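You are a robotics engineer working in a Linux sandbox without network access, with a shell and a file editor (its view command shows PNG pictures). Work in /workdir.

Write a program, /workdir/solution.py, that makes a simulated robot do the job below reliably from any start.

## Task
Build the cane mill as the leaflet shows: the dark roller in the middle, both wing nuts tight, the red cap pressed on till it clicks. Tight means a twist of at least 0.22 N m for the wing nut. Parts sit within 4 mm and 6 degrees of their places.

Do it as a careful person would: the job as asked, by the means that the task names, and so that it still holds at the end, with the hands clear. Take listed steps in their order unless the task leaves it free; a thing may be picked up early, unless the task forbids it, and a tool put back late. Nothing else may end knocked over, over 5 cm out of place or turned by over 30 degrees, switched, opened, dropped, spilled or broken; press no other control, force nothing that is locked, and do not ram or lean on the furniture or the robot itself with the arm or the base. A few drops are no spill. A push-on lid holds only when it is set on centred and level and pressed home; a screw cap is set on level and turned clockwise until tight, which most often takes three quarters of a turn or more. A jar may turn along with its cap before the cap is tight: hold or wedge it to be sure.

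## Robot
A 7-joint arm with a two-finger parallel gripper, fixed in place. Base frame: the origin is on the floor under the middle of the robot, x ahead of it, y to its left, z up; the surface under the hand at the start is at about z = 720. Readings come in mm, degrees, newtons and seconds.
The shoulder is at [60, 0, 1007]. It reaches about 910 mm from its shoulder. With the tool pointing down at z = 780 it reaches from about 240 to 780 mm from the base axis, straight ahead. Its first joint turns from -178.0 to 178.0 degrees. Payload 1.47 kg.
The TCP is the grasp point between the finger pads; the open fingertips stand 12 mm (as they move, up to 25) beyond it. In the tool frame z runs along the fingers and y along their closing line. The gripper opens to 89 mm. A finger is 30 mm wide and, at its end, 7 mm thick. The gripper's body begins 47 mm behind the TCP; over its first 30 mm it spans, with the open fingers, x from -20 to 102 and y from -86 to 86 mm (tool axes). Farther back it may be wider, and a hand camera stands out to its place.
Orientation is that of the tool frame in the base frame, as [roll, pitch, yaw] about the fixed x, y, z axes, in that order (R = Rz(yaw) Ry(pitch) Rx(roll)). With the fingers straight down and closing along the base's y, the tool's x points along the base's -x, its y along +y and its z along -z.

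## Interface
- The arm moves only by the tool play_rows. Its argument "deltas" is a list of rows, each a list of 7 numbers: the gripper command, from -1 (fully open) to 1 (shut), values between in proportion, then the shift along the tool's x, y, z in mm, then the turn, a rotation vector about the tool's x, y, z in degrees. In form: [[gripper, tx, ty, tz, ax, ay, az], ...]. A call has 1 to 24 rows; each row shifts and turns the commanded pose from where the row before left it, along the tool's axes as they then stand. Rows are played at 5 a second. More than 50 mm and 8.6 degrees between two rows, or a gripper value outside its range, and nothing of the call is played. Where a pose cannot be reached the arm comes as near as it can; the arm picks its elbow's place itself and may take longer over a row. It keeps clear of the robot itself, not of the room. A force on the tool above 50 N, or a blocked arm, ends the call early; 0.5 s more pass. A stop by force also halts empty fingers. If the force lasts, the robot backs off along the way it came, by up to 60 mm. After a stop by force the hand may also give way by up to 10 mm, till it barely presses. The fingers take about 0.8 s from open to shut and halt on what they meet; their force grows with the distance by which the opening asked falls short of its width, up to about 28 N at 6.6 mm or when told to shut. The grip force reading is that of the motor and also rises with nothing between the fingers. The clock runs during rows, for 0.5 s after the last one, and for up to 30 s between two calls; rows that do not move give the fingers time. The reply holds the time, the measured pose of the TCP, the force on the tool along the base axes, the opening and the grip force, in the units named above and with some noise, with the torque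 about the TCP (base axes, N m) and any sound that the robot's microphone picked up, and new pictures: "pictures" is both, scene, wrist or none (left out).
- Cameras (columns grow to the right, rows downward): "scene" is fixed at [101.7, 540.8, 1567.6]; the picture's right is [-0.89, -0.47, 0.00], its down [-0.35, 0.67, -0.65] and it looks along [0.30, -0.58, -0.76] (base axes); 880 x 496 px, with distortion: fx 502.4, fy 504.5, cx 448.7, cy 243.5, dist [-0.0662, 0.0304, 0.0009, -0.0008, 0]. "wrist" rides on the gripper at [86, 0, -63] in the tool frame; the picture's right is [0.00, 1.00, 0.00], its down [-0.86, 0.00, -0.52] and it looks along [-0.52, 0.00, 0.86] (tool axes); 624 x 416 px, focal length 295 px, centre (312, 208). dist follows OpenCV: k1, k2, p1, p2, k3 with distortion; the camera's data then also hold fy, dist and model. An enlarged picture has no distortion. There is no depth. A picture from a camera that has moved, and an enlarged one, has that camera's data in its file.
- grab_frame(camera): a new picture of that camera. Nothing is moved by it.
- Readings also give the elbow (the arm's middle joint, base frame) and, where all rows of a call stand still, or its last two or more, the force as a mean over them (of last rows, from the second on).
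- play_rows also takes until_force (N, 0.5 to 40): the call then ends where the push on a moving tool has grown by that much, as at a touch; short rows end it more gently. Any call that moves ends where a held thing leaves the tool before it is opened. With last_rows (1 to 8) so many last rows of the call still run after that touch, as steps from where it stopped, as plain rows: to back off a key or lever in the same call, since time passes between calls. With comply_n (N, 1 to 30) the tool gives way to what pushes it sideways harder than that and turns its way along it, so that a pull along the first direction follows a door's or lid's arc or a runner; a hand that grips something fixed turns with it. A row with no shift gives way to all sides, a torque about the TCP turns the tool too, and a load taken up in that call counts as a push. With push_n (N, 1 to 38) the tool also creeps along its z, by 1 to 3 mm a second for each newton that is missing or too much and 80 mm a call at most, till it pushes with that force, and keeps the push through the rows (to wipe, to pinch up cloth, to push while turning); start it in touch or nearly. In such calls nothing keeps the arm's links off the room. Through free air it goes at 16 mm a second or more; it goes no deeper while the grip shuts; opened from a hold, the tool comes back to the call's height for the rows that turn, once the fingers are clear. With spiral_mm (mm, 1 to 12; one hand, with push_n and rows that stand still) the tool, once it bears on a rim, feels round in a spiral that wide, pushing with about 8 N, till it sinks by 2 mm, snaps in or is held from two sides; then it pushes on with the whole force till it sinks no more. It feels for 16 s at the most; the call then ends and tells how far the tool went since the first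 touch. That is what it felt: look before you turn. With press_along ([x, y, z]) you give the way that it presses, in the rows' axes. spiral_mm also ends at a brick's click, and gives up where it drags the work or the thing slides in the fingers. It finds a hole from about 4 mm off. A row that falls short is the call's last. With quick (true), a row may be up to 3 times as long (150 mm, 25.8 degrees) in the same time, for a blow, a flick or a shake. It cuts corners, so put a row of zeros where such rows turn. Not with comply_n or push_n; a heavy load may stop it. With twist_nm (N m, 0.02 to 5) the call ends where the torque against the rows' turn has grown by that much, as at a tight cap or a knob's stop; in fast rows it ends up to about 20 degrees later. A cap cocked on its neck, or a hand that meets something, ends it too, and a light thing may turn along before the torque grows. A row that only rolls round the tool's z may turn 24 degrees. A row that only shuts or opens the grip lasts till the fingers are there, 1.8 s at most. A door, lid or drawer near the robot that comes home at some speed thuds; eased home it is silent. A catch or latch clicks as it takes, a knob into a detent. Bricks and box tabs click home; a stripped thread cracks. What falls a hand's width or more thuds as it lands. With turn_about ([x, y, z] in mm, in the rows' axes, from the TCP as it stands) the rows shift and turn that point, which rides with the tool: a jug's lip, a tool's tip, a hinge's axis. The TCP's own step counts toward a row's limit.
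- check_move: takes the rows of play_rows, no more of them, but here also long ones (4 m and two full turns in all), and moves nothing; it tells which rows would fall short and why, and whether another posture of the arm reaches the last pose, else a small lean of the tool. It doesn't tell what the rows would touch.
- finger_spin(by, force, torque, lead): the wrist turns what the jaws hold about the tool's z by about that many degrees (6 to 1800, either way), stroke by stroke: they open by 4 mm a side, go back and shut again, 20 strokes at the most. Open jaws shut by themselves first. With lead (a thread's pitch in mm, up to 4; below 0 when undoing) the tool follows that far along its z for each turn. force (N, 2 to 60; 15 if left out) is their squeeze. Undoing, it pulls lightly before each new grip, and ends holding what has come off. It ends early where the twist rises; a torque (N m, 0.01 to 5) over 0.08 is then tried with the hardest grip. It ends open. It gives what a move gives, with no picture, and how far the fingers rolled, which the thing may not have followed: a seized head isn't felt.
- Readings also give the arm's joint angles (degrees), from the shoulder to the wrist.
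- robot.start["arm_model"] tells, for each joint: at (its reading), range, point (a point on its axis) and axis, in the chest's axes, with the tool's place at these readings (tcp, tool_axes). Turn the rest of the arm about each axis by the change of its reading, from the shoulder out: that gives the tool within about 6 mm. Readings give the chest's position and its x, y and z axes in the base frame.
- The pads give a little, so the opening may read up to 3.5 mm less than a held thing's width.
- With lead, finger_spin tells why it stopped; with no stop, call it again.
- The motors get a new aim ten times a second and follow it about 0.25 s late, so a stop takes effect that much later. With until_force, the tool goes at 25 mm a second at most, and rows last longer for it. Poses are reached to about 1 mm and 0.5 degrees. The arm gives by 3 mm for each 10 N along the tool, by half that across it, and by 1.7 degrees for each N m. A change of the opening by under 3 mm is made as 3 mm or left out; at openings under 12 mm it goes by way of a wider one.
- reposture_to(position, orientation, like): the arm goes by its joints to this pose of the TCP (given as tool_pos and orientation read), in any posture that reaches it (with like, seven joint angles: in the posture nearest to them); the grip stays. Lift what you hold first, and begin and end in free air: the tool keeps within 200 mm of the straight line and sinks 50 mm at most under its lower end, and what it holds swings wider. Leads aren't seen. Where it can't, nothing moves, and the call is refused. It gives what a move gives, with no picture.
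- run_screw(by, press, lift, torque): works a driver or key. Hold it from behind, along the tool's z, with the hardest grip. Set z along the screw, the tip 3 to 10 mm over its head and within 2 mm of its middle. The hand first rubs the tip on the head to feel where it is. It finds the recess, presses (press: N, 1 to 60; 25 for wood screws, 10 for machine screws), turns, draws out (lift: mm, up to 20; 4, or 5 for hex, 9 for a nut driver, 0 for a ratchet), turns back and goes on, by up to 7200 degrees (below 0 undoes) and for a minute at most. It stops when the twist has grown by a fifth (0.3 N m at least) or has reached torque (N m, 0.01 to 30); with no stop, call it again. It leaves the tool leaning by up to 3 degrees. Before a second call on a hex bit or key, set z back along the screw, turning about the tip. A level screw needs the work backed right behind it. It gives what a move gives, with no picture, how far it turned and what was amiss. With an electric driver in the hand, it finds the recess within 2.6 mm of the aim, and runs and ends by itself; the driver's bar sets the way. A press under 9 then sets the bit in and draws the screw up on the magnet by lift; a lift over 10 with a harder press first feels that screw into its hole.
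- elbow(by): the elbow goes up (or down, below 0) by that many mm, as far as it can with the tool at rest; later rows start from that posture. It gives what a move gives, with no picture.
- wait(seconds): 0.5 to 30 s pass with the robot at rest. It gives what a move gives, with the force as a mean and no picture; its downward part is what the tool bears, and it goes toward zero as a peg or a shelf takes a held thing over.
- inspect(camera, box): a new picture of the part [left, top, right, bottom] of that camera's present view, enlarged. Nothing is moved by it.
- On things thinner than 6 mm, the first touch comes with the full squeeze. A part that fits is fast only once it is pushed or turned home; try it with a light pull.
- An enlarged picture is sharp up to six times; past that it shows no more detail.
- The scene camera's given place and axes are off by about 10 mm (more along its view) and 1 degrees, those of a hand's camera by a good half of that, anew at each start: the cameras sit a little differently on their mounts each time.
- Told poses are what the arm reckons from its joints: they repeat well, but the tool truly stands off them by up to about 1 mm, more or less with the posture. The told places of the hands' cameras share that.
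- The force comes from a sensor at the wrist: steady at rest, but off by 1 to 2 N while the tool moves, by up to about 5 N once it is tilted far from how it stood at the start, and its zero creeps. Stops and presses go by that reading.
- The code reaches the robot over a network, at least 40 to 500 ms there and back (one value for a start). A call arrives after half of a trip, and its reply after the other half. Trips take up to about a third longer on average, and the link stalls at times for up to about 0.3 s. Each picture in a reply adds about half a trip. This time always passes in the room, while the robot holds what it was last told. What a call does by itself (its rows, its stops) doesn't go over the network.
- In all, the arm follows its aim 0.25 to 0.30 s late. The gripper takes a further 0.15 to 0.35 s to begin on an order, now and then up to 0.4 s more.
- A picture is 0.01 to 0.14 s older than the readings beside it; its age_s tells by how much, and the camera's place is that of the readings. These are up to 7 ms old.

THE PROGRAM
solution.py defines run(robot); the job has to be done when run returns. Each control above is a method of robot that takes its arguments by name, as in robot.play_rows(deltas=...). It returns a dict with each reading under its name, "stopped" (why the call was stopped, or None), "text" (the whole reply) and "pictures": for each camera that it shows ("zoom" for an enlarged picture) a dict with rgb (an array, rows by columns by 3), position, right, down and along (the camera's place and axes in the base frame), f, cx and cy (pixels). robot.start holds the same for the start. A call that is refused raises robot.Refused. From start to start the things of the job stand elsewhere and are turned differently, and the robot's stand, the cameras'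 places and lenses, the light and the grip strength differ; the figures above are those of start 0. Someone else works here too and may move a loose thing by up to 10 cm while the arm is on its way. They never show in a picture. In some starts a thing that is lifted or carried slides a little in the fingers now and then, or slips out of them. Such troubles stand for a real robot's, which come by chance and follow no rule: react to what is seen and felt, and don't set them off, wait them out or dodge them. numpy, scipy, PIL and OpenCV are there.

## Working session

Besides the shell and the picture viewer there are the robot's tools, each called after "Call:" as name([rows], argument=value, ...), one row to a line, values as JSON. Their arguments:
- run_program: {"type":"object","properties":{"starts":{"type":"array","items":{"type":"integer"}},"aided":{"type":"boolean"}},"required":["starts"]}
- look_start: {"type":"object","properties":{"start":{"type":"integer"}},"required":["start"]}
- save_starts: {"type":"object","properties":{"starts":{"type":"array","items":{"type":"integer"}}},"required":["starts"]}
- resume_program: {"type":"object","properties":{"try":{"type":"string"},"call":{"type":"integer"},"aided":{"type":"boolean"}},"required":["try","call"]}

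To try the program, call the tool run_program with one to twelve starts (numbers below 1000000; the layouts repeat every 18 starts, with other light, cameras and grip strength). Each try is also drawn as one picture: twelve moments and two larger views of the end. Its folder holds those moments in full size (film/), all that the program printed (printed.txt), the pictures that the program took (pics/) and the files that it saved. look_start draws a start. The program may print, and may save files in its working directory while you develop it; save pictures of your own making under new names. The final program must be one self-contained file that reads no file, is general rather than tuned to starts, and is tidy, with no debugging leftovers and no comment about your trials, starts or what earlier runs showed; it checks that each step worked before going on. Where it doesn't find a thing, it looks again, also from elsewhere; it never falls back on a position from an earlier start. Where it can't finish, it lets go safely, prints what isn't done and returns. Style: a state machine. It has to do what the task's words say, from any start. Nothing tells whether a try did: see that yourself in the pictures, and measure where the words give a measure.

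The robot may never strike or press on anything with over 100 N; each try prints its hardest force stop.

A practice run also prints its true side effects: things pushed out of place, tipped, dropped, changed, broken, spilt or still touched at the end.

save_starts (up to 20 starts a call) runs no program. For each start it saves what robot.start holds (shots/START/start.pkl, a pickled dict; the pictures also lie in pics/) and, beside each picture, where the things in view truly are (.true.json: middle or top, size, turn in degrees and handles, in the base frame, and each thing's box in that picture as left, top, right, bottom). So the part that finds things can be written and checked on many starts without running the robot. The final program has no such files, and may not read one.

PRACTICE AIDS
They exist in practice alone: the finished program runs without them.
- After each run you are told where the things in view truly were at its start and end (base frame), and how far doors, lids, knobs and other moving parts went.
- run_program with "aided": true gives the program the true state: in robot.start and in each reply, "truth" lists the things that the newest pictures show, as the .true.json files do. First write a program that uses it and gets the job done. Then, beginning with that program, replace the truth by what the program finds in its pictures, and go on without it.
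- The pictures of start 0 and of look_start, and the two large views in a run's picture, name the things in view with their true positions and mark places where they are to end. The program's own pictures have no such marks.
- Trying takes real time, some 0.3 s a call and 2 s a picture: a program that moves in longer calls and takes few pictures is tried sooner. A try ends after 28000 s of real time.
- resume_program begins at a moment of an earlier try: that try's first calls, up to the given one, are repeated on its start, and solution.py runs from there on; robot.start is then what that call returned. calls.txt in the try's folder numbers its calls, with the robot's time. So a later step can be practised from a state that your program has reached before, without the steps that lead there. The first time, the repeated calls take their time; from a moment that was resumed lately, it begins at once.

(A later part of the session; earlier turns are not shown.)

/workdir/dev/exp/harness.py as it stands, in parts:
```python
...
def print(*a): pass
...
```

View /workdir/runs/052_start123/film.png

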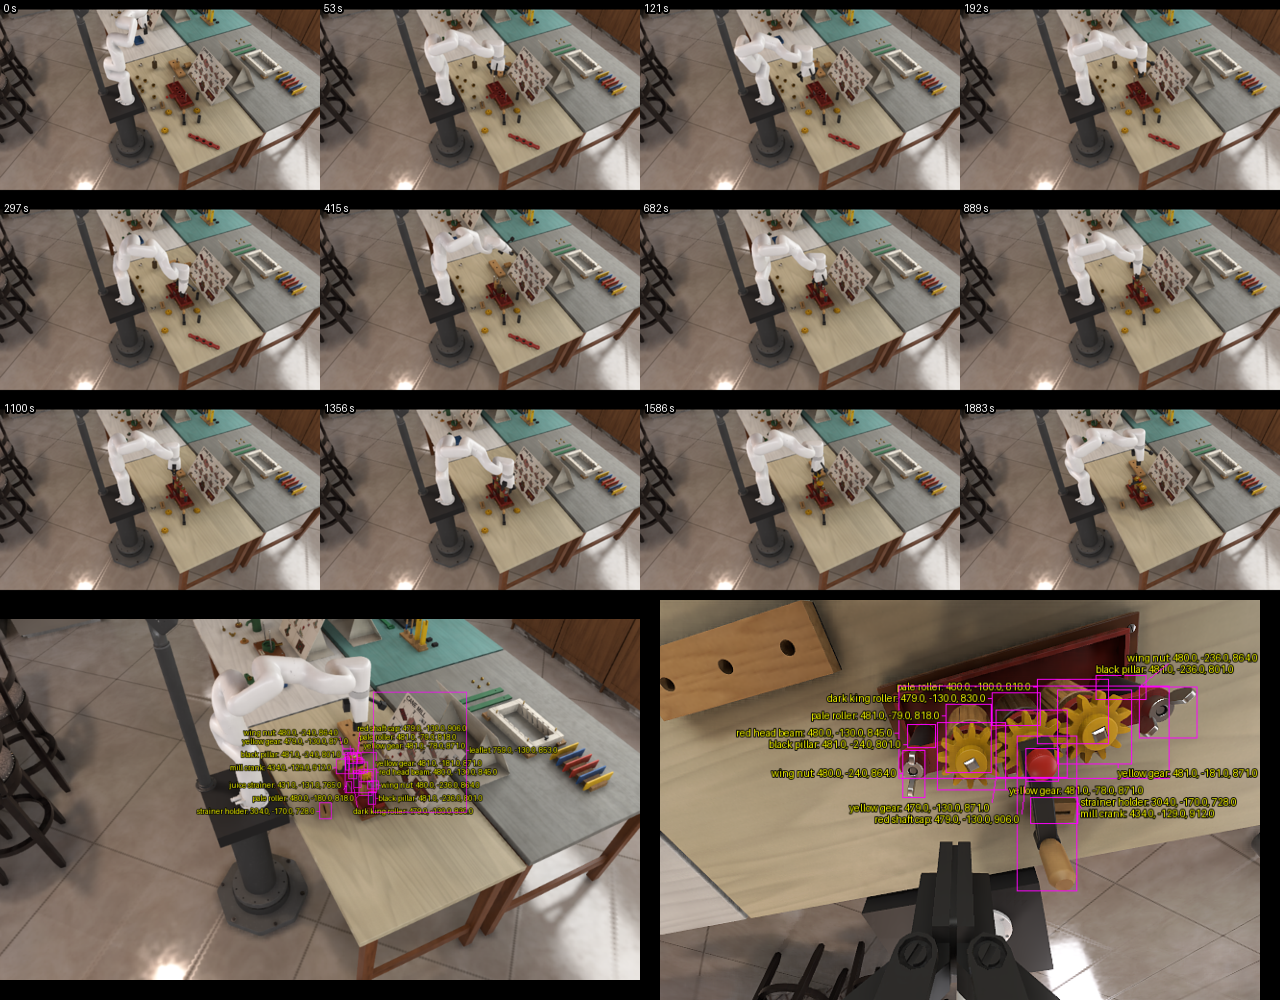

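```bash
cd /workdir; head -5 runs/052_start123/calls.txt | cut -c1-300; tail -22 runs/052_start123/calls.txt | cut -c1-260; for d in runs/052_*; do echo $d click $(grep -c click $d/calls.txt) thud $(grep -c thud $d/calls.txt) crack $(grep -c crack $d/calls.txt); done
python - <<'E'
from PIL import Image
ims=[Image.open(f'/workdir/runs/052_start{s}/film.png').crop((660,600,1260,1000)) for s in range(124,129)]
M=Image.new('RGB',(1800,800))
for i,m in enumerate(ims): M.paste(m,(600*(i%3),400*(i//3)))
M.save('/tmp/a.png')
E
```

```text
1 1.3 s play_rows
2 4.7 s reposture_to
3 4.8 s grab_frame
4 5.0 s inspect
5 5.2 s inspect
958 1841.3 s play_rows
959 1842.1 s play_rows
960 1846.6 s play_rows
961 1848.5 s play_rows
962 1854.3 s play_rows
963 1856.0 s play_rows
964 1856.2 s inspect
965 1857.2 s play_rows
966 1859.6 s play_rows
967 1861.1 s play_rows
968 1862.2 s play_rows
969 1864.1 s play_rows
970 1866.0 s play_rows
971 1868.7 s play_rows
972 1871.4 s play_rows
973 1874.1 s play_rows
974 1876.7 s play_rows
975 1879.6 s play_rows
976 1881.5 s play_rows
977 1881.6 s inspect
978 1883.2 s play_rows
979 1883.3 s inspect
runs/052_start123 click 0 thud 0 crack 0
runs/052_start124 click 0 thud 0 crack 0
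runs/052_start125 click 0 thud 0 crack 0
runs/052_start126 click 0 thud 0 crack 0
runs/052_start127 click 0 thud 0 crack 0
runs/052_start128 click 0 thud 0 crack 0
```

View /tmp/a.png

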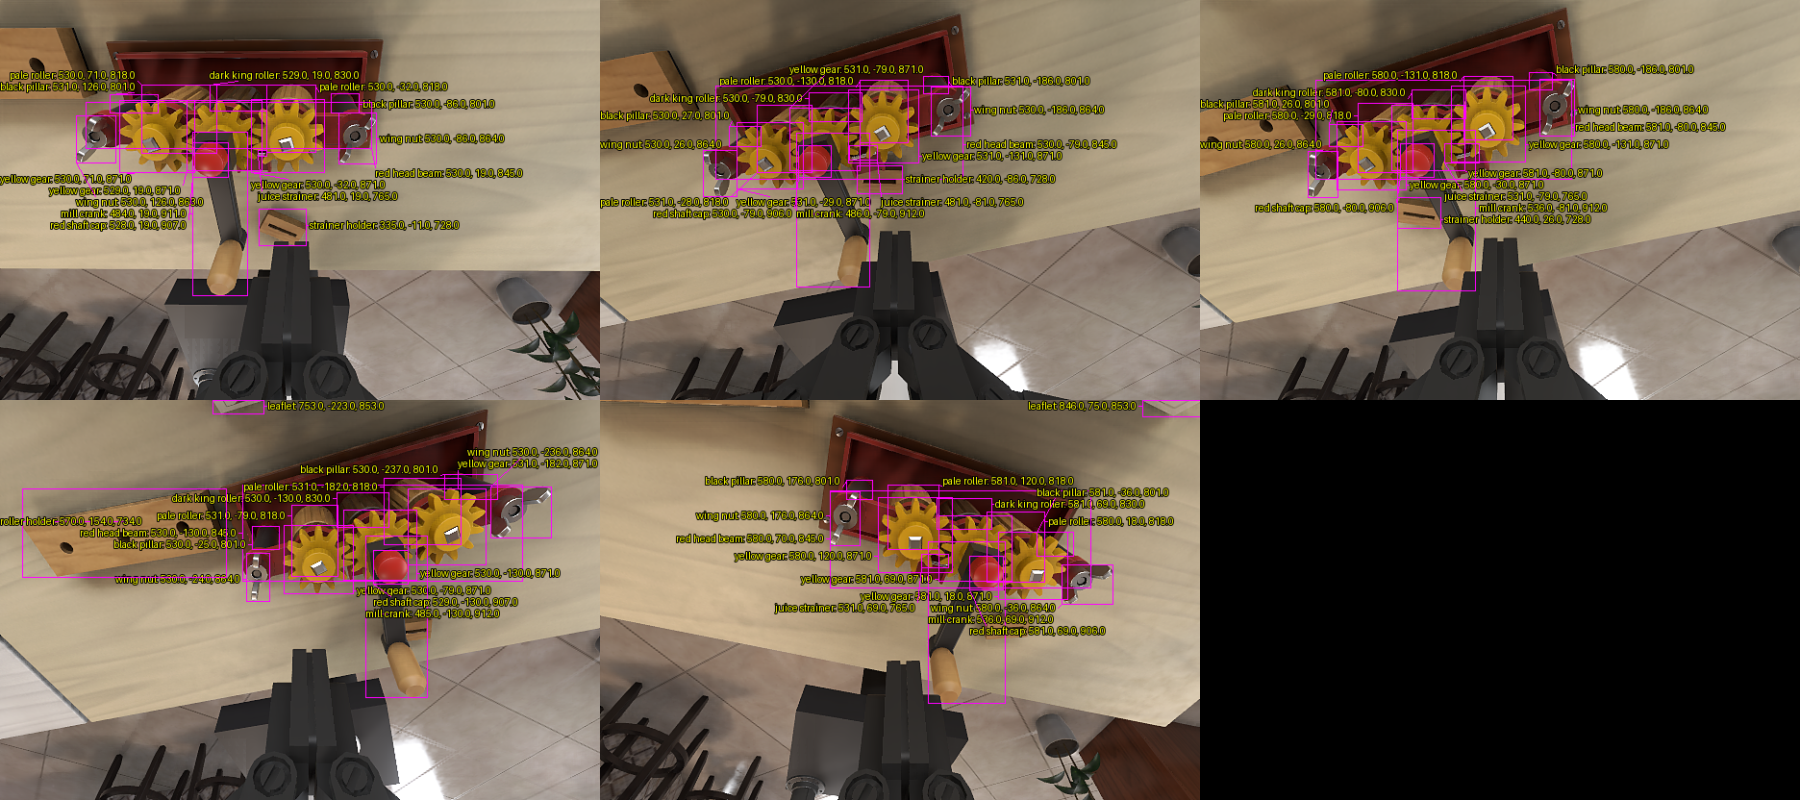

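Call:
run_program(starts=[129,130,131,132,133,134])

```text
start 129: the program ran to its end; ended at 1842 s after 946 calls; force stops 0; side effects: none; picture: runs/053_start129/film.png
truly, at the start (base frame, mm): pale roller middle [293.0, 340.0, 786.0], turned 21.0 degrees; brass bush middle [459.0, 323.0, 731.0], turned 87.0 degrees; brass bush middle [651.0, -9.0, 731.0], turned 167.0 degrees; brass bush middle [473.0, 400.0, 731.0], turned 71.0 degrees; black pillar middle [657.0, -461.0, 757.0], turned -123.0 degrees; brass bush middle [658.0, 249.0, 731.0], turned -31.0 degrees; brass bush middle [386.0, 46.0, 731.0], turned -56.0 degrees; brass bush middle [343.0, 144.0, 731.0], turned 67.0 degrees; dark king roller middle [442.0, 138.0, 798.0], turned 144.0 degrees; red head beam middle [387.0, -360.0, 726.0], turned -81.0 degrees; yellow gear middle [545.0, -301.0, 731.0], turned 146.0 degrees; yellow gear middle [654.0, -262.0, 731.0], turned 5.0 degrees; black pillar middle [290.0, -268.0, 757.0], turned -165.0 degrees; yellow gear middle [361.0, -192.0, 731.0], turned 88.0 degrees; mill crank middle [283.0, -135.0, 751.0], turned 105.0 degrees; juice strainer middle [362.0, -97.0, 744.0], turned -77.0 degrees
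truly, at the end (base frame, mm): pale roller middle [530.0, -132.0, 818.0], turned -75.0 degrees; brass bush middle [531.0, -30.0, 849.0], turned 45.0 degrees; black pillar middle [530.0, -186.0, 801.0], turned -128.0 degrees; dark king roller middle [530.0, -81.0, 830.0], turned 90.0 degrees; red head beam middle [530.0, -81.0, 845.0], turned -90.0 degrees; yellow gear middle [529.0, -81.0, 871.0], turned -180.0 degrees; yellow gear middle [531.0, -132.0, 871.0], turned 15.0 degrees; black pillar middle [531.0, 26.0, 801.0], turned -53.0 degrees; yellow gear middle [530.0, -29.0, 871.0], turned 15.0 degrees; mill crank middle [484.0, -81.0, 911.0], turned -180.0 degrees; juice strainer middle [481.0, -80.0, 765.0], turned -90.0 degrees; pale roller middle [531.0, -30.0, 818.0], turned 104.0 degrees; wing nut middle [530.0, 26.0, 864.0], turned 161.0 degrees; wing nut middle [530.0, -186.0, 864.0], turned -36.0 degrees; red shaft cap middle [529.0, -81.0, 907.0], turned -106.0 degrees; strainer holder middle [362.0, -97.0, 728.0], turned -78.0 degrees
left lower bush: the bush is not between the fingers
left lower bush: the bush did not arrive (stopped in row 1: the held thing left the tool; the commanded pose is now the measured one)
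right pillar: the pillar did not arrive (stopped in row 5: the held thing left the tool; the commanded pose is now the measured one)
head beam: the head beam did not arrive (stopped in row 6: the held thing left the tool; the commanded pose is now the measured one)
The mill is built.

start 130: the program ran to its end; ended at 1518 s after 799 calls; force stops 0; side effects: none; picture: runs/053_start130/film.png
truly, at the start (base frame, mm): pale roller middle [349.0, 404.0, 786.0], turned -136.0 degrees; brass bush middle [302.0, 498.0, 731.0], turned 90.0 degrees; brass bush middle [393.0, 491.0, 731.0], turned -141.0 degrees; brass bush middle [598.0, 82.0, 731.0], turned -4.0 degrees; black pillar middle [470.0, -149.0, 757.0], turned 116.0 degrees; brass bush middle [322.0, 310.0, 731.0], turned 140.0 degrees; brass bush middle [553.0, 362.0, 731.0], turned 153.0 degrees; brass bush middle [228.0, 345.0, 731.0], turned -5.0 degrees; dark king roller middle [436.0, 347.0, 805.0], turned -14.0 degrees; red head beam middle [357.0, -220.0, 726.0], turned -88.0 degrees; yellow gear middle [343.0, 173.0, 731.0], turned 47.0 degrees; yellow gear middle [605.0, -18.0, 731.0], turned 78.0 degrees; black pillar middle [509.0, -247.0, 757.0], turned -91.0 degrees; yellow gear middle [541.0, -333.0, 731.0], turned 129.0 degrees; mill crank middle [259.0, -269.0, 751.0], turned -152.0 degrees; juice strainer middle [346.0, 1.0, 744.0], turned -105.0 degrees
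truly, at the end (base frame, mm): pale roller middle [481.0, 19.0, 818.0], turned 105.0 degrees; brass bush middle [481.0, 20.0, 849.0], turned -4.0 degrees; black pillar middle [480.0, -36.0, 801.0], turned 66.0 degrees; dark king roller middle [481.0, 70.0, 830.0], turned -90.0 degrees; red head beam middle [481.0, 71.0, 845.0], turned 90.0 degrees; yellow gear middle [481.0, 70.0, 871.0], turned 0.0 degrees; yellow gear middle [481.0, 122.0, 871.0], turned 105.0 degrees; black pillar middle [480.0, 176.0, 801.0], turned -6.0 degrees; yellow gear middle [481.0, 19.0, 871.0], turned 105.0 degrees; mill crank middle [436.0, 70.0, 912.0], turned -180.0 degrees; juice strainer middle [431.0, 70.0, 765.0], turned -90.0 degrees; pale roller middle [481.0, 121.0, 818.0], turned 15.0 degrees; wing nut middle [480.0, 176.0, 864.0], turned -178.0 degrees; wing nut middle [480.0, -36.0, 864.0], turned 155.0 degrees; red shaft cap middle [481.0, 70.0, 906.0], turned 176.0 degrees; strainer holder middle [346.0, 1.0, 728.0], turned -105.0 degrees
middle lower bush: the bush is not between the fingers
The mill is built.

start 131: the program ran to its end; ended at 1753 s after 899 calls; force stops 0; side effects: none; picture: runs/053_start131/film.png
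truly, at the start (base frame, mm): pale roller middle [657.0, 435.0, 786.0], turned 15.0 degrees; brass bush middle [686.0, 278.0, 731.0], turned 100.0 degrees; brass bush middle [315.0, 106.0, 731.0], turned -146.0 degrees; brass bush middle [334.0, -47.0, 731.0], turned -148.0 degrees; black pillar middle [302.0, -384.0, 757.0], turned 137.0 degrees; brass bush middle [406.0, 309.0, 731.0], turned 52.0 degrees; brass bush middle [319.0, 241.0, 731.0], turned 127.0 degrees; brass bush middle [341.0, 340.0, 731.0], turned -163.0 degrees; dark king roller middle [654.0, -45.0, 798.0], turned 148.0 degrees; red head beam middle [513.0, -420.0, 726.0], turned -178.0 degrees; yellow gear middle [415.0, -287.0, 731.0], turned 105.0 degrees; yellow gear middle [568.0, -323.0, 731.0], turned 92.0 degrees; black pillar middle [677.0, -243.0, 757.0], turned 118.0 degrees; yellow gear middle [507.0, -230.0, 731.0], turned 4.0 degrees; mill crank middle [315.0, -287.0, 751.0], turned 90.0 degrees; juice strainer middle [410.0, -90.0, 744.0], turned -106.0 degrees
truly, at the end (base frame, mm): pale roller middle [530.0, -82.0, 818.0], turned -75.0 degrees; brass bush middle [530.0, -82.0, 849.0], turned 135.0 degrees; black pillar middle [530.0, 76.0, 801.0], turned -103.0 degrees; dark king roller middle [530.0, -30.0, 830.0], turned 180.0 degrees; red head beam middle [530.0, -30.0, 845.0], turned 90.0 degrees; yellow gear middle [531.0, -31.0, 871.0], turned -180.0 degrees; yellow gear middle [530.0, 20.0, 871.0], turned 16.0 degrees; black pillar middle [530.0, -137.0, 801.0], turned 82.0 degrees; yellow gear middle [530.0, -82.0, 871.0], turned -76.0 degrees; mill crank middle [486.0, -30.0, 912.0], turned 180.0 degrees; juice strainer middle [480.0, -29.0, 765.0], turned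 90.0 degrees; pale roller middle [529.0, 20.0, 818.0], turned -165.0 degrees; wing nut middle [530.0, -136.0, 864.0], turned 143.0 degrees; wing nut middle [530.0, 76.0, 864.0], turned 168.0 degrees; red shaft cap middle [530.0, -30.0, 906.0], turned -121.0 degrees; strainer holder middle [409.0, -89.0, 728.0], turned -106.0 degrees
right roller: the pale roller did not arrive (stopped in row 15: the held thing left the tool; the commanded pose is now the measured one)
head beam: the head beam did not arrive (stopped in row 6: the held thing left the tool; the commanded pose is now the measured one)
middle gear: the gear did not arrive (stopped in row 7: the held thing left the tool; the commanded pose is now the measured one)
crank: the crank did not arrive (stopped in row 10: the held thing left the tool; the commanded pose is now the measured one)
The mill is built.

start 132: the program ran to its end; ended at 1694 s after 787 calls; force stops 0; side effects: none; picture: runs/053_start132/film.png
truly, at the start (base frame, mm): pale roller middle [595.0, 472.0, 786.0], turned -160.0 degrees; brass bush middle [237.0, 368.0, 731.0], turned 21.0 degrees; brass bush middle [596.0, 218.0, 731.0], turned -5.0 degrees; brass bush middle [275.0, 271.0, 731.0], turned 105.0 degrees; black pillar middle [607.0, -364.0, 757.0], turned 109.0 degrees; brass bush middle [348.0, 70.0, 731.0], turned 157.0 degrees; brass bush middle [592.0, 355.0, 731.0], turned -90.0 degrees; brass bush middle [263.0, 15.0, 731.0], turned -44.0 degrees; dark king roller middle [413.0, 164.0, 798.0], turned -123.0 degrees; red head beam middle [461.0, -425.0, 726.0], turned 77.0 degrees; yellow gear middle [557.0, -260.0, 731.0], turned -87.0 degrees; yellow gear middle [344.0, -211.0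, 731.0], turned -66.0 degrees; black pillar middle [388.0, -81.0, 757.0], turned -159.0 degrees; yellow gear middle [295.0, -472.0, 731.0], turned 102.0 degrees; mill crank middle [313.0, -363.0, 751.0], turned -134.0 degrees; juice strainer middle [316.0, -89.0, 744.0], turned -71.0 degrees
truly, at the end (base frame, mm): pale roller middle [480.0, -80.0, 818.0], turned 105.0 degrees; black pillar middle [480.0, 77.0, 801.0], turned -160.0 degrees; brass bush middle [481.0, -80.0, 849.0], turned -86.0 degrees; dark king roller middle [480.0, -29.0, 830.0], turned 180.0 degrees; red head beam middle [481.0, -30.0, 845.0], turned 90.0 degrees; yellow gear middle [479.0, -29.0, 871.0], turned -90.0 degrees; yellow gear middle [480.0, 22.0, 871.0], turned 15.0 degrees; black pillar middle [481.0, -136.0, 801.0], turned -162.0 degrees; yellow gear middle [481.0, -81.0, 871.0], turned 105.0 degrees; mill crank middle [434.0, -29.0, 911.0], turned -180.0 degrees; juice strainer middle [431.0, -30.0, 765.0], turned -90.0 degrees; pale roller middle [481.0, 22.0, 818.0], turned -75.0 degrees; wing nut middle [480.0, 76.0, 864.0], turned 173.0 degrees; wing nut middle [480.0, -136.0, 864.0], turned -36.0 degrees; red shaft cap middle [478.0, -29.0, 907.0], turned -107.0 degrees; leaflet middle [741.0, -57.0, 853.0], turned -89.0 degrees
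The mill is built.

start 133: the program ran to its end; ended at 1596 s after 844 calls; force stops 0; side effects: none; picture: runs/053_start133/film.png
truly, at the start (base frame, mm): pale roller middle [699.0, 294.0, 786.0], turned -97.0 degrees; brass bush middle [489.0, 368.0, 731.0], turned -175.0 degrees; brass bush middle [381.0, 255.0, 731.0], turned 163.0 degrees; brass bush middle [264.0, 378.0, 731.0], turned -2.0 degrees; black pillar middle [478.0, -391.0, 757.0], turned -19.0 degrees; brass bush middle [292.0, 478.0, 731.0], turned -127.0 degrees; brass bush middle [290.0, 246.0, 731.0], turned -101.0 degrees; brass bush middle [313.0, 329.0, 731.0], turned 91.0 degrees; dark king roller middle [377.0, 415.0, 798.0], turned -70.0 degrees; red head beam middle [270.0, -237.0, 726.0], turned 85.0 degrees; yellow gear middle [413.0, 102.0, 731.0], turned 178.0 degrees; yellow gear middle [667.0, -21.0, 731.0], turned 1.0 degrees; black pillar middle [374.0, -345.0, 757.0], turned -89.0 degrees; yellow gear middle [546.0, -220.0, 731.0], turned 115.0 degrees; mill crank middle [408.0, -124.0, 751.0], turned 56.0 degrees; juice strainer middle [321.0, 18.0, 744.0], turned -101.0 degrees
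truly, at the end (base frame, mm): pale roller middle [531.0, -30.0, 818.0], turned -164.0 degrees; brass bush middle [531.0, 71.0, 849.0], turned 176.0 degrees; black pillar middle [531.0, 126.0, 801.0], turned 82.0 degrees; dark king roller middle [530.0, 20.0, 830.0], turned -90.0 degrees; red head beam middle [531.0, 20.0, 845.0], turned -90.0 degrees; yellow gear middle [532.0, -31.0, 871.0], turned 16.0 degrees; yellow gear middle [531.0, 71.0, 871.0], turned 15.0 degrees; black pillar middle [531.0, -86.0, 801.0], turned -105.0 degrees; yellow gear middle [530.0, 21.0, 871.0], turned 180.0 degrees; mill crank middle [484.0, 21.0, 911.0], turned 180.0 degrees; juice strainer middle [481.0, 20.0, 765.0], turned -90.0 degrees; pale roller middle [531.0, 72.0, 818.0], turned 15.0 degrees; wing nut middle [530.0, 126.0, 864.0], turned 173.0 degrees; wing nut middle [530.0, -86.0, 864.0], turned -37.0 degrees; red shaft cap middle [529.0, 21.0, 907.0], turned -154.0 degrees; leaflet middle [809.0, 20.0, 853.0], turned -90.0 degrees
right lower bush: the bush is not between the fingers
The mill is built.

start 134: the program ran to its end; ended at 1708 s after 884 calls; force stops 0; side effects: none; picture: runs/053_start134/film.png
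truly, at the start (base frame, mm): pale roller middle [358.0, 536.0, 786.0], turned 158.0 degrees; brass bush middle [601.0, 556.0, 731.0], turned 172.0 degrees; brass bush middle [333.0, 226.0, 731.0], turned -110.0 degrees; brass bush middle [235.0, 338.0, 731.0], turned -17.0 degrees; black pillar middle [266.0, -429.0, 757.0], turned -24.0 degrees; brass bush middle [573.0, 143.0, 731.0], turned -14.0 degrees; brass bush middle [393.0, 441.0, 731.0], turned -110.0 degrees; brass bush middle [697.0, 352.0, 731.0], turned 34.0 degrees; dark king roller middle [354.0, 299.0, 798.0], turned 51.0 degrees; red head beam middle [412.0, -197.0, 726.0], turned -61.0 degrees; yellow gear middle [572.0, -429.0, 731.0], turned 89.0 degrees; yellow gear middle [544.0, -147.0, 731.0], turned -170.0 degrees; black pillar middle [276.0, -300.0, 757.0], turned 118.0 degrees; yellow gear middle [623.0, -263.0, 731.0], turned -168.0 degrees; mill crank middle [384.0, 14.0, 751.0], turned 109.0 degrees; juice strainer middle [316.0, 95.0, 744.0], turned -86.0 degrees
truly, at the end (base frame, mm): pale roller middle [480.0, 120.0, 818.0], turned -165.0 degrees; brass bush middle [480.0, 19.0, 849.0], turned -135.0 degrees; black pillar middle [480.0, -37.0, 801.0], turned -25.0 degrees; dark king roller middle [480.0, 70.0, 830.0], turned 0.0 degrees; red head beam middle [481.0, 70.0, 845.0], turned 90.0 degrees; yellow gear middle [480.0, 69.0, 871.0], turned 180.0 degrees; yellow gear middle [481.0, 18.0, 871.0], turned 105.0 degrees; black pillar middle [480.0, 176.0, 801.0], turned -125.0 degrees; yellow gear middle [481.0, 120.0, 871.0], turned -74.0 degrees; mill crank middle [434.0, 69.0, 911.0], turned 180.0 degrees; juice strainer middle [431.0, 70.0, 765.0], turned -90.0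 degrees; pale roller middle [481.0, 19.0, 818.0], turned -165.0 degrees; wing nut middle [480.0, -36.0, 864.0], turned -21.0 degrees; wing nut middle [480.0, 176.0, 864.0], turned 3.0 degrees; red shaft cap middle [479.0, 69.0, 907.0], turned -147.0 degrees; strainer holder middle [315.0, 95.0, 728.0], turned -86.0 degrees
The mill is built.
```

```bash
cd /workdir; cmp solution.py /tmp/solution_v12.py && echo same; for d in runs/052_* runs/053_*; do cmp -s $d/solution.py solution.py && echo -n "same "; echo $d slips $(grep -c "left the tool\|left the hand" $d/printed.txt) missed $(grep -c "not between" $d/printed.txt) met $(grep -c "met something" $d/printed.txt) jam $(grep -c "jammed" $d/printed.txt) $(tail -1 $d/printed.txt); done
python - <<'E'
from PIL import Image
F=[Image.open(f'/workdir/runs/053_start{s}/film.png') for s in range(129,135)]
M=Image.new('RGB',(1800,800))
for i,m in enumerate(F): M.paste(m.crop((660,600,1260,1000)),(600*(i%3),400*(i//3)))
M.save('/tmp/a.png')
import glob
L=[sorted(glob.glob(f'{d}/film/11_*.png'))[0] for d in sorted(glob.glob('/workdir/runs/05[23]_*'))]
M=Image.new('RGB',(1800,1200))
for i,f in enumerate(L):
    m=Image.open(f).convert('RGB'); w,h=m.size
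    M.paste(m.crop((int(.25*w),0,int(.85*w),int(.95*h))).resize((450,400)),(450*(i%4),400*(i//4)))
M.save('/tmp/b.png'); print(w,h)
E
```

```text
same
same runs/052_start123 slips 2 missed 1 met 1 jam 0 The mill is built.
same runs/052_start124 slips 0 missed 0 met 2 jam 0 The mill is built.
same runs/052_start125 slips 3 missed 0 met 0 jam 1 The mill is built.
same runs/052_start126 slips 3 missed 0 met 0 jam 0 The mill is built.
same runs/052_start127 slips 2 missed 2 met 0 jam 0 The mill is built.
same runs/052_start128 slips 0 missed 0 met 0 jam 0 The mill is built.
same runs/053_start129 slips 3 missed 1 met 0 jam 0 The mill is built.
same runs/053_start130 slips 0 missed 1 met 0 jam 0 The mill is built.
same runs/053_start131 slips 4 missed 0 met 0 jam 0 The mill is built.
same runs/053_start132 slips 0 missed 0 met 0 jam 0 The mill is built.
same runs/053_start133 slips 0 missed 1 met 0 jam 0 The mill is built.
same runs/053_start134 slips 0 missed 0 met 0 jam 0 The mill is built.
640 400
```

View /tmp/a.png

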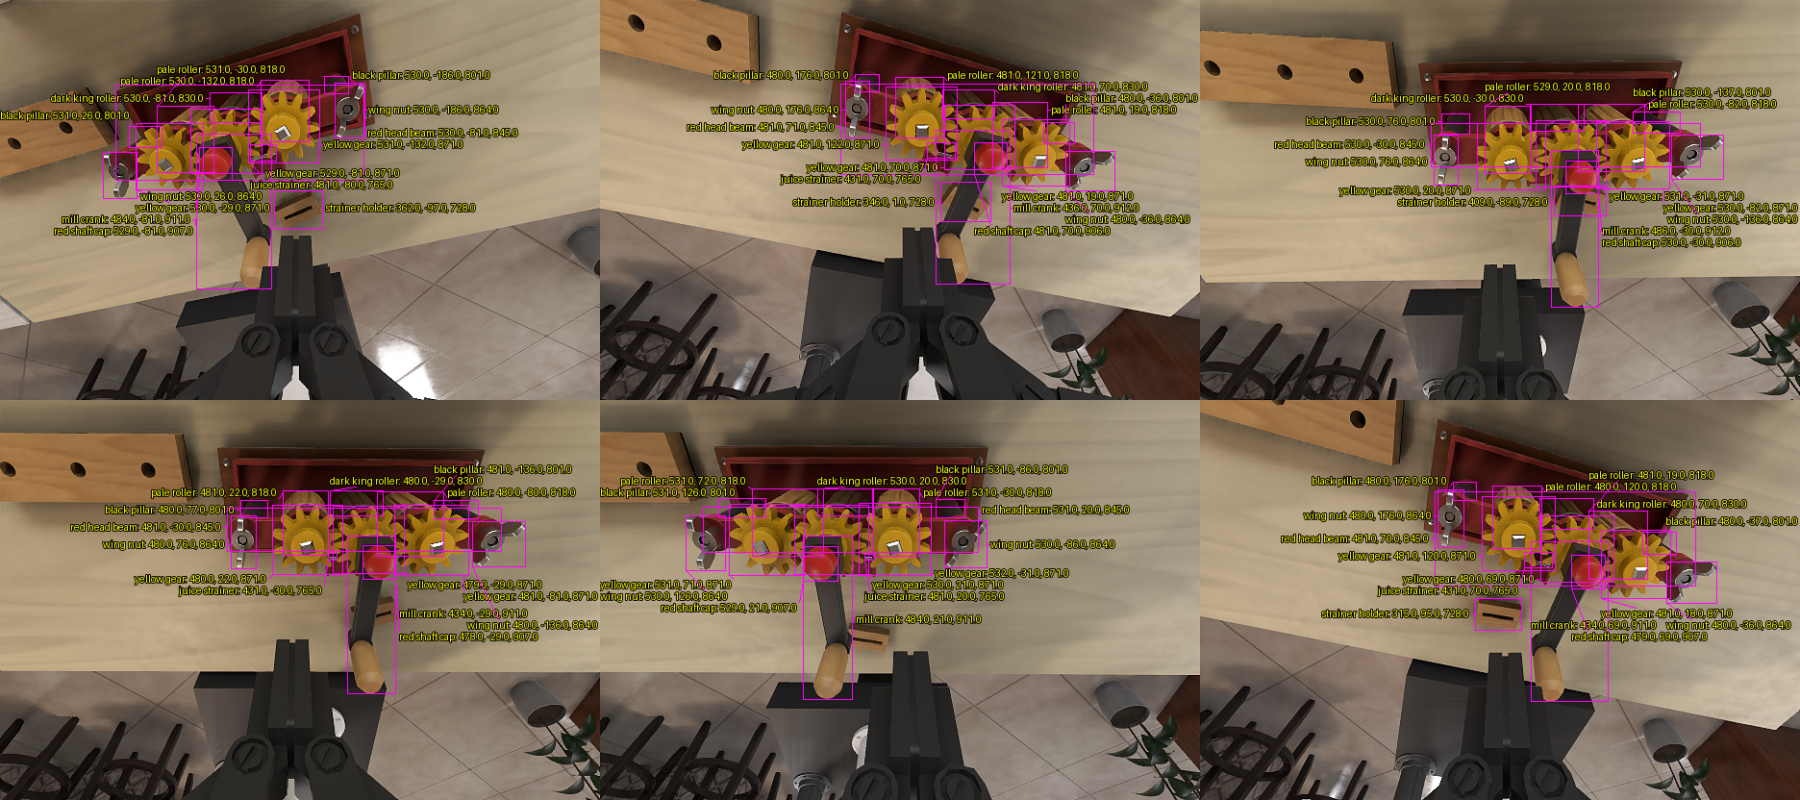

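View /tmp/b.png

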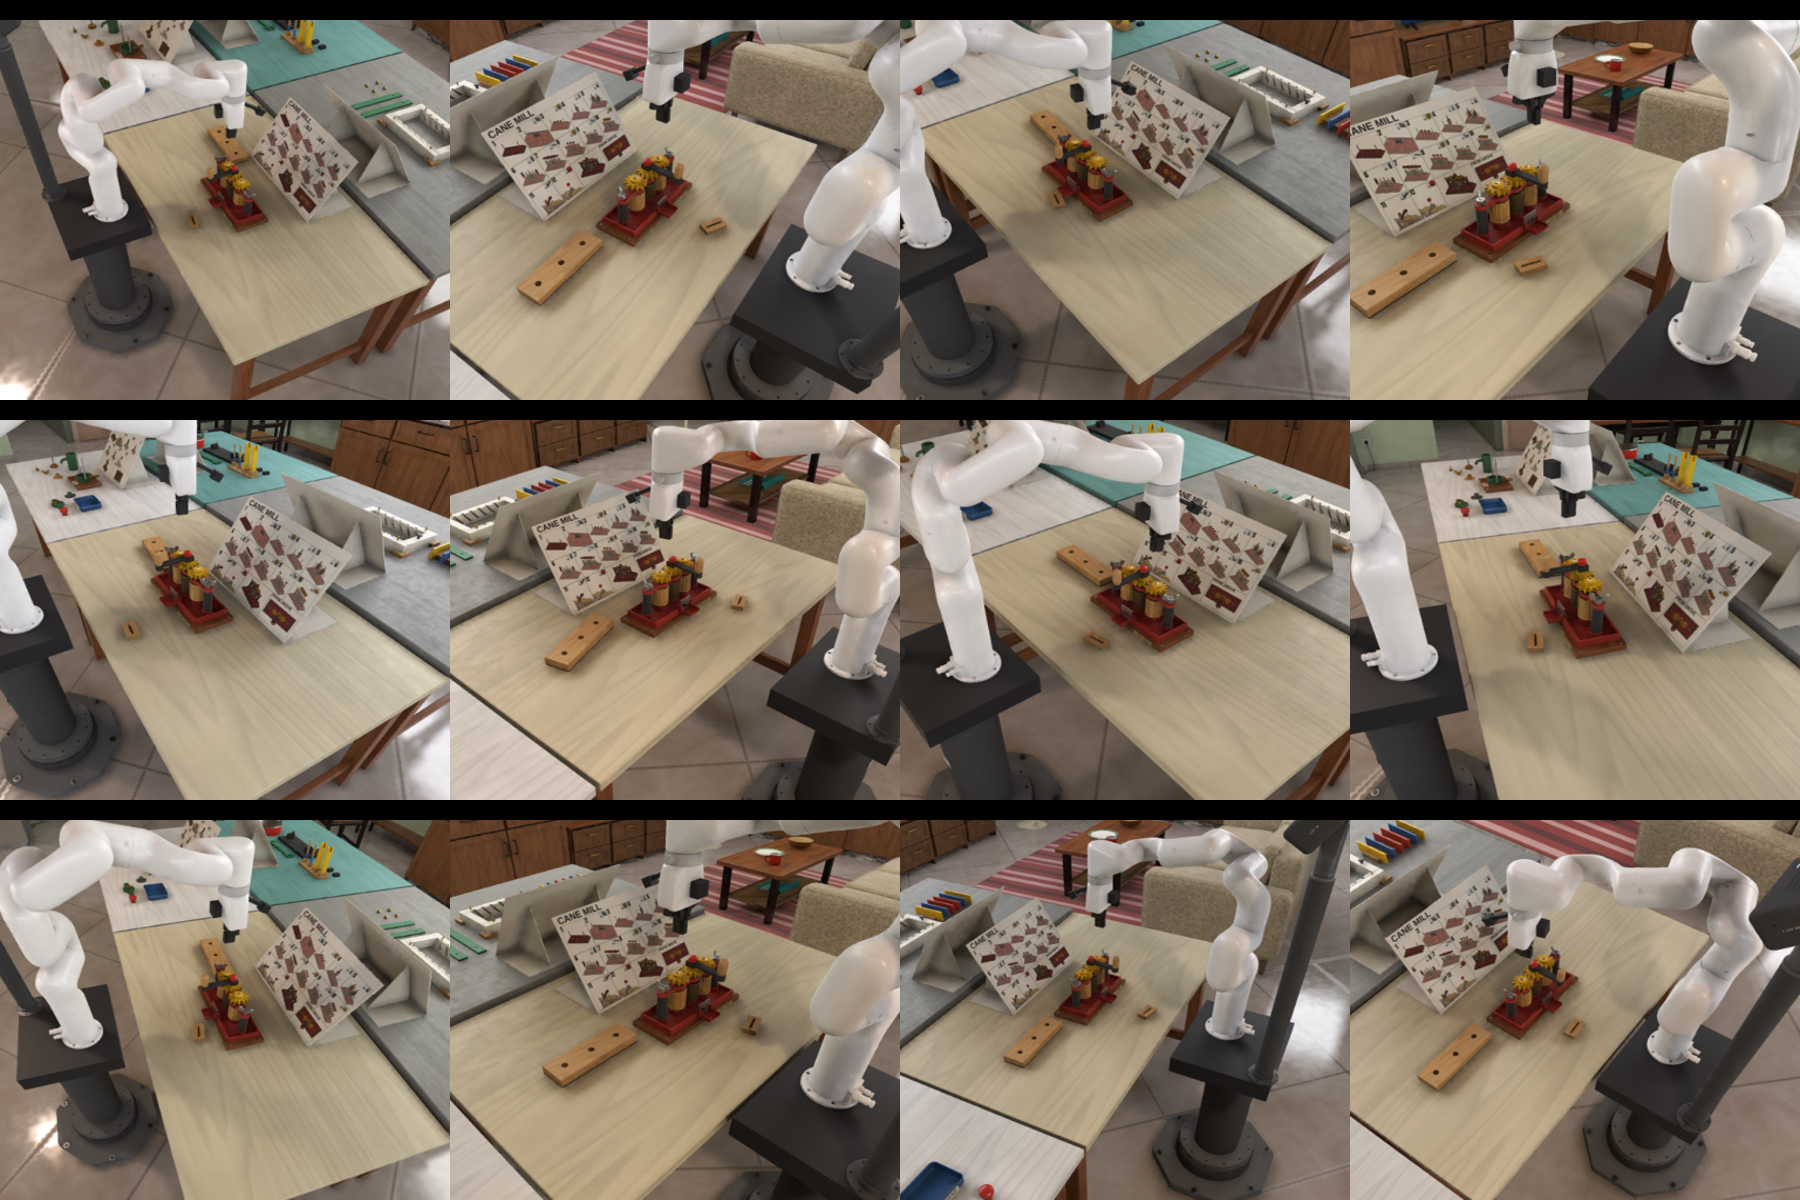

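```bash
cd /workdir; grep -nEi "open\(|pickle|truth|import os|imwrite|\.save|debug|todo:|trial|earlier|practice|sleep|start [0-9]|run [0-9]" solution.py; echo "-- prints:"; grep -n "print(" solution.py; echo "-- imports:"; grep -nE "^(import|from) " solution.py; echo "-- comments in the vision part:"; grep -hE '#|"""' dev/src/30_vision.py dev/src/35_finding.py | cut -c1-150; python -c "import ast;ast.parse(open('solution.py').read());print('parses')"
```

```text
802:        self.mistaken = mistaken        # earlier finds that a closer look did not bear out
-- prints:
1796:                print(f"{self.step.name}: {trouble}")
1800:        print("Not done: " + ", ".join(left) if left else "The mill is built.")
-- imports:
11:import enum
12:import functools
13:import itertools
14:from dataclasses import dataclass
16:import cv2
17:import numpy as np
18:from scipy import ndimage
19:from scipy.optimize import least_squares
20:from scipy.spatial import cKDTree
21:from scipy.spatial.transform import Rotation
-- comments in the vision part:
# --------------------------------------------------------------------------------------
# Pictures, and the fitting of shapes to their edges
# --------------------------------------------------------------------------------------
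EDGE_STEP = 0.025       # slope of the tones per pixel that counts as half an edge
    """Bilinear samples of an image at pixel places uv (..., 2)."""
    """A picture of the hand's camera, with the pose of the tool that took it."""
        """Lightness and two hues, on a scale of ratios."""
        """Pixels per mm at a point."""
        """The pixels that a shape covers, or those of its solids that have this paint."""
        """Which points the fingers or the other things, as (shape, pose) pairs, hide."""
        """Points and directions (in the shape's frame) of its edges that this view shows."""
        """The share of a shape that is in the picture and not hidden by something else."""
        """For eight directions, how much each pixel looks like an edge across it (0 to 255)."""
        """For each pose, how well the outline lies on edges of the picture (0 to 1).
        """
        """Along each normal: the offset of the likeliest edge, and its strength (0 to 1)."""
    """Find the unknowns that lay outlines on the pictures' edges.
    """
    """T shifted (mm) and turned (degrees) along the given axes, about a point."""
    """Refine a pose; spread holds how far it may shift and turn along the axes."""
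    """Of poses near T that are a step (mm) apart: the best edge score less its doubt, and that pose."""
    """The best pose on a level grid round T, turned about an axis by one of some angles."""
# --------------------------------------------------------------------------------------
# Finding things: colours suggest places, edges confirm them
# --------------------------------------------------------------------------------------
# Ranges of lightness, warmth and greenness, measured from those of the table.
    """A picture as it falls on the map's cells at the level z."""
    """The commonest hue in the middle of the workplace."""
    """The views that show most of a shape, the sharper ones first."""
    """Looks for things in a set of views; what it knows already is left out of the search."""
        self.mistaken = mistaken        # earlier finds that a closer look did not bear out
        self.doubtful = []      # things that were nearly found
        """For each paint, how well each pixel fits it (0 to 255), judged by the table round it."""
        """Leave a thing's own paints, and those that may be taken for them, out of the search."""
        """For each cell at the level z, the share of the views in which it has this paint.
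        """
        """How well level cuts through a resting thing match the colours, by yaw and cell."""
        """Likely poses on the table, as (colour score, pose), in groups that share a place."""
            if kind is MILL:        # its spout faces the robot
        """The middles of the clearest blobs of a kind's paint, at any height."""
        """For poses turned any way: how well a sketch of the thing lies on edges, round its paint."""
        """Likely poses for a thing near a point, which may lie on or lean against something else."""
        """Lay a guess on the edges. Returns the pose and the share of its outline that is there."""
        if kind.grips:      # a loose part may lean on something
        """Whether a body rests on the table or on something known."""
        """Whether a thing would lie in one that is known."""
        """Score the guesses for one place; the one that accounts for more edges counts for more."""
        """The places that the rack and the holder offer, where the colour maps show little."""
        """How much of a thing's main solid shows its paint; bare steel mirrors what is round it."""
        """Up to so many things of a kind, which are known from then on.
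        """
        if 0 < len(found) < count:      # what has been found may have outshone the rest
    """The leaflet leans on its stand somewhere behind the mill."""
    """The pose of a strainer that may have tumbled: only its slits tell which edge is its foot."""
        upright = angle == 0 and T[2, 2] > 0.95         # then it is seen nearly edge on, and the slits add little
    """How the camera really sits on the hand and where the mill is, from close views of its base.
    """
        for view in views:      # each view for itself first: the told camera may be far off
parses
```

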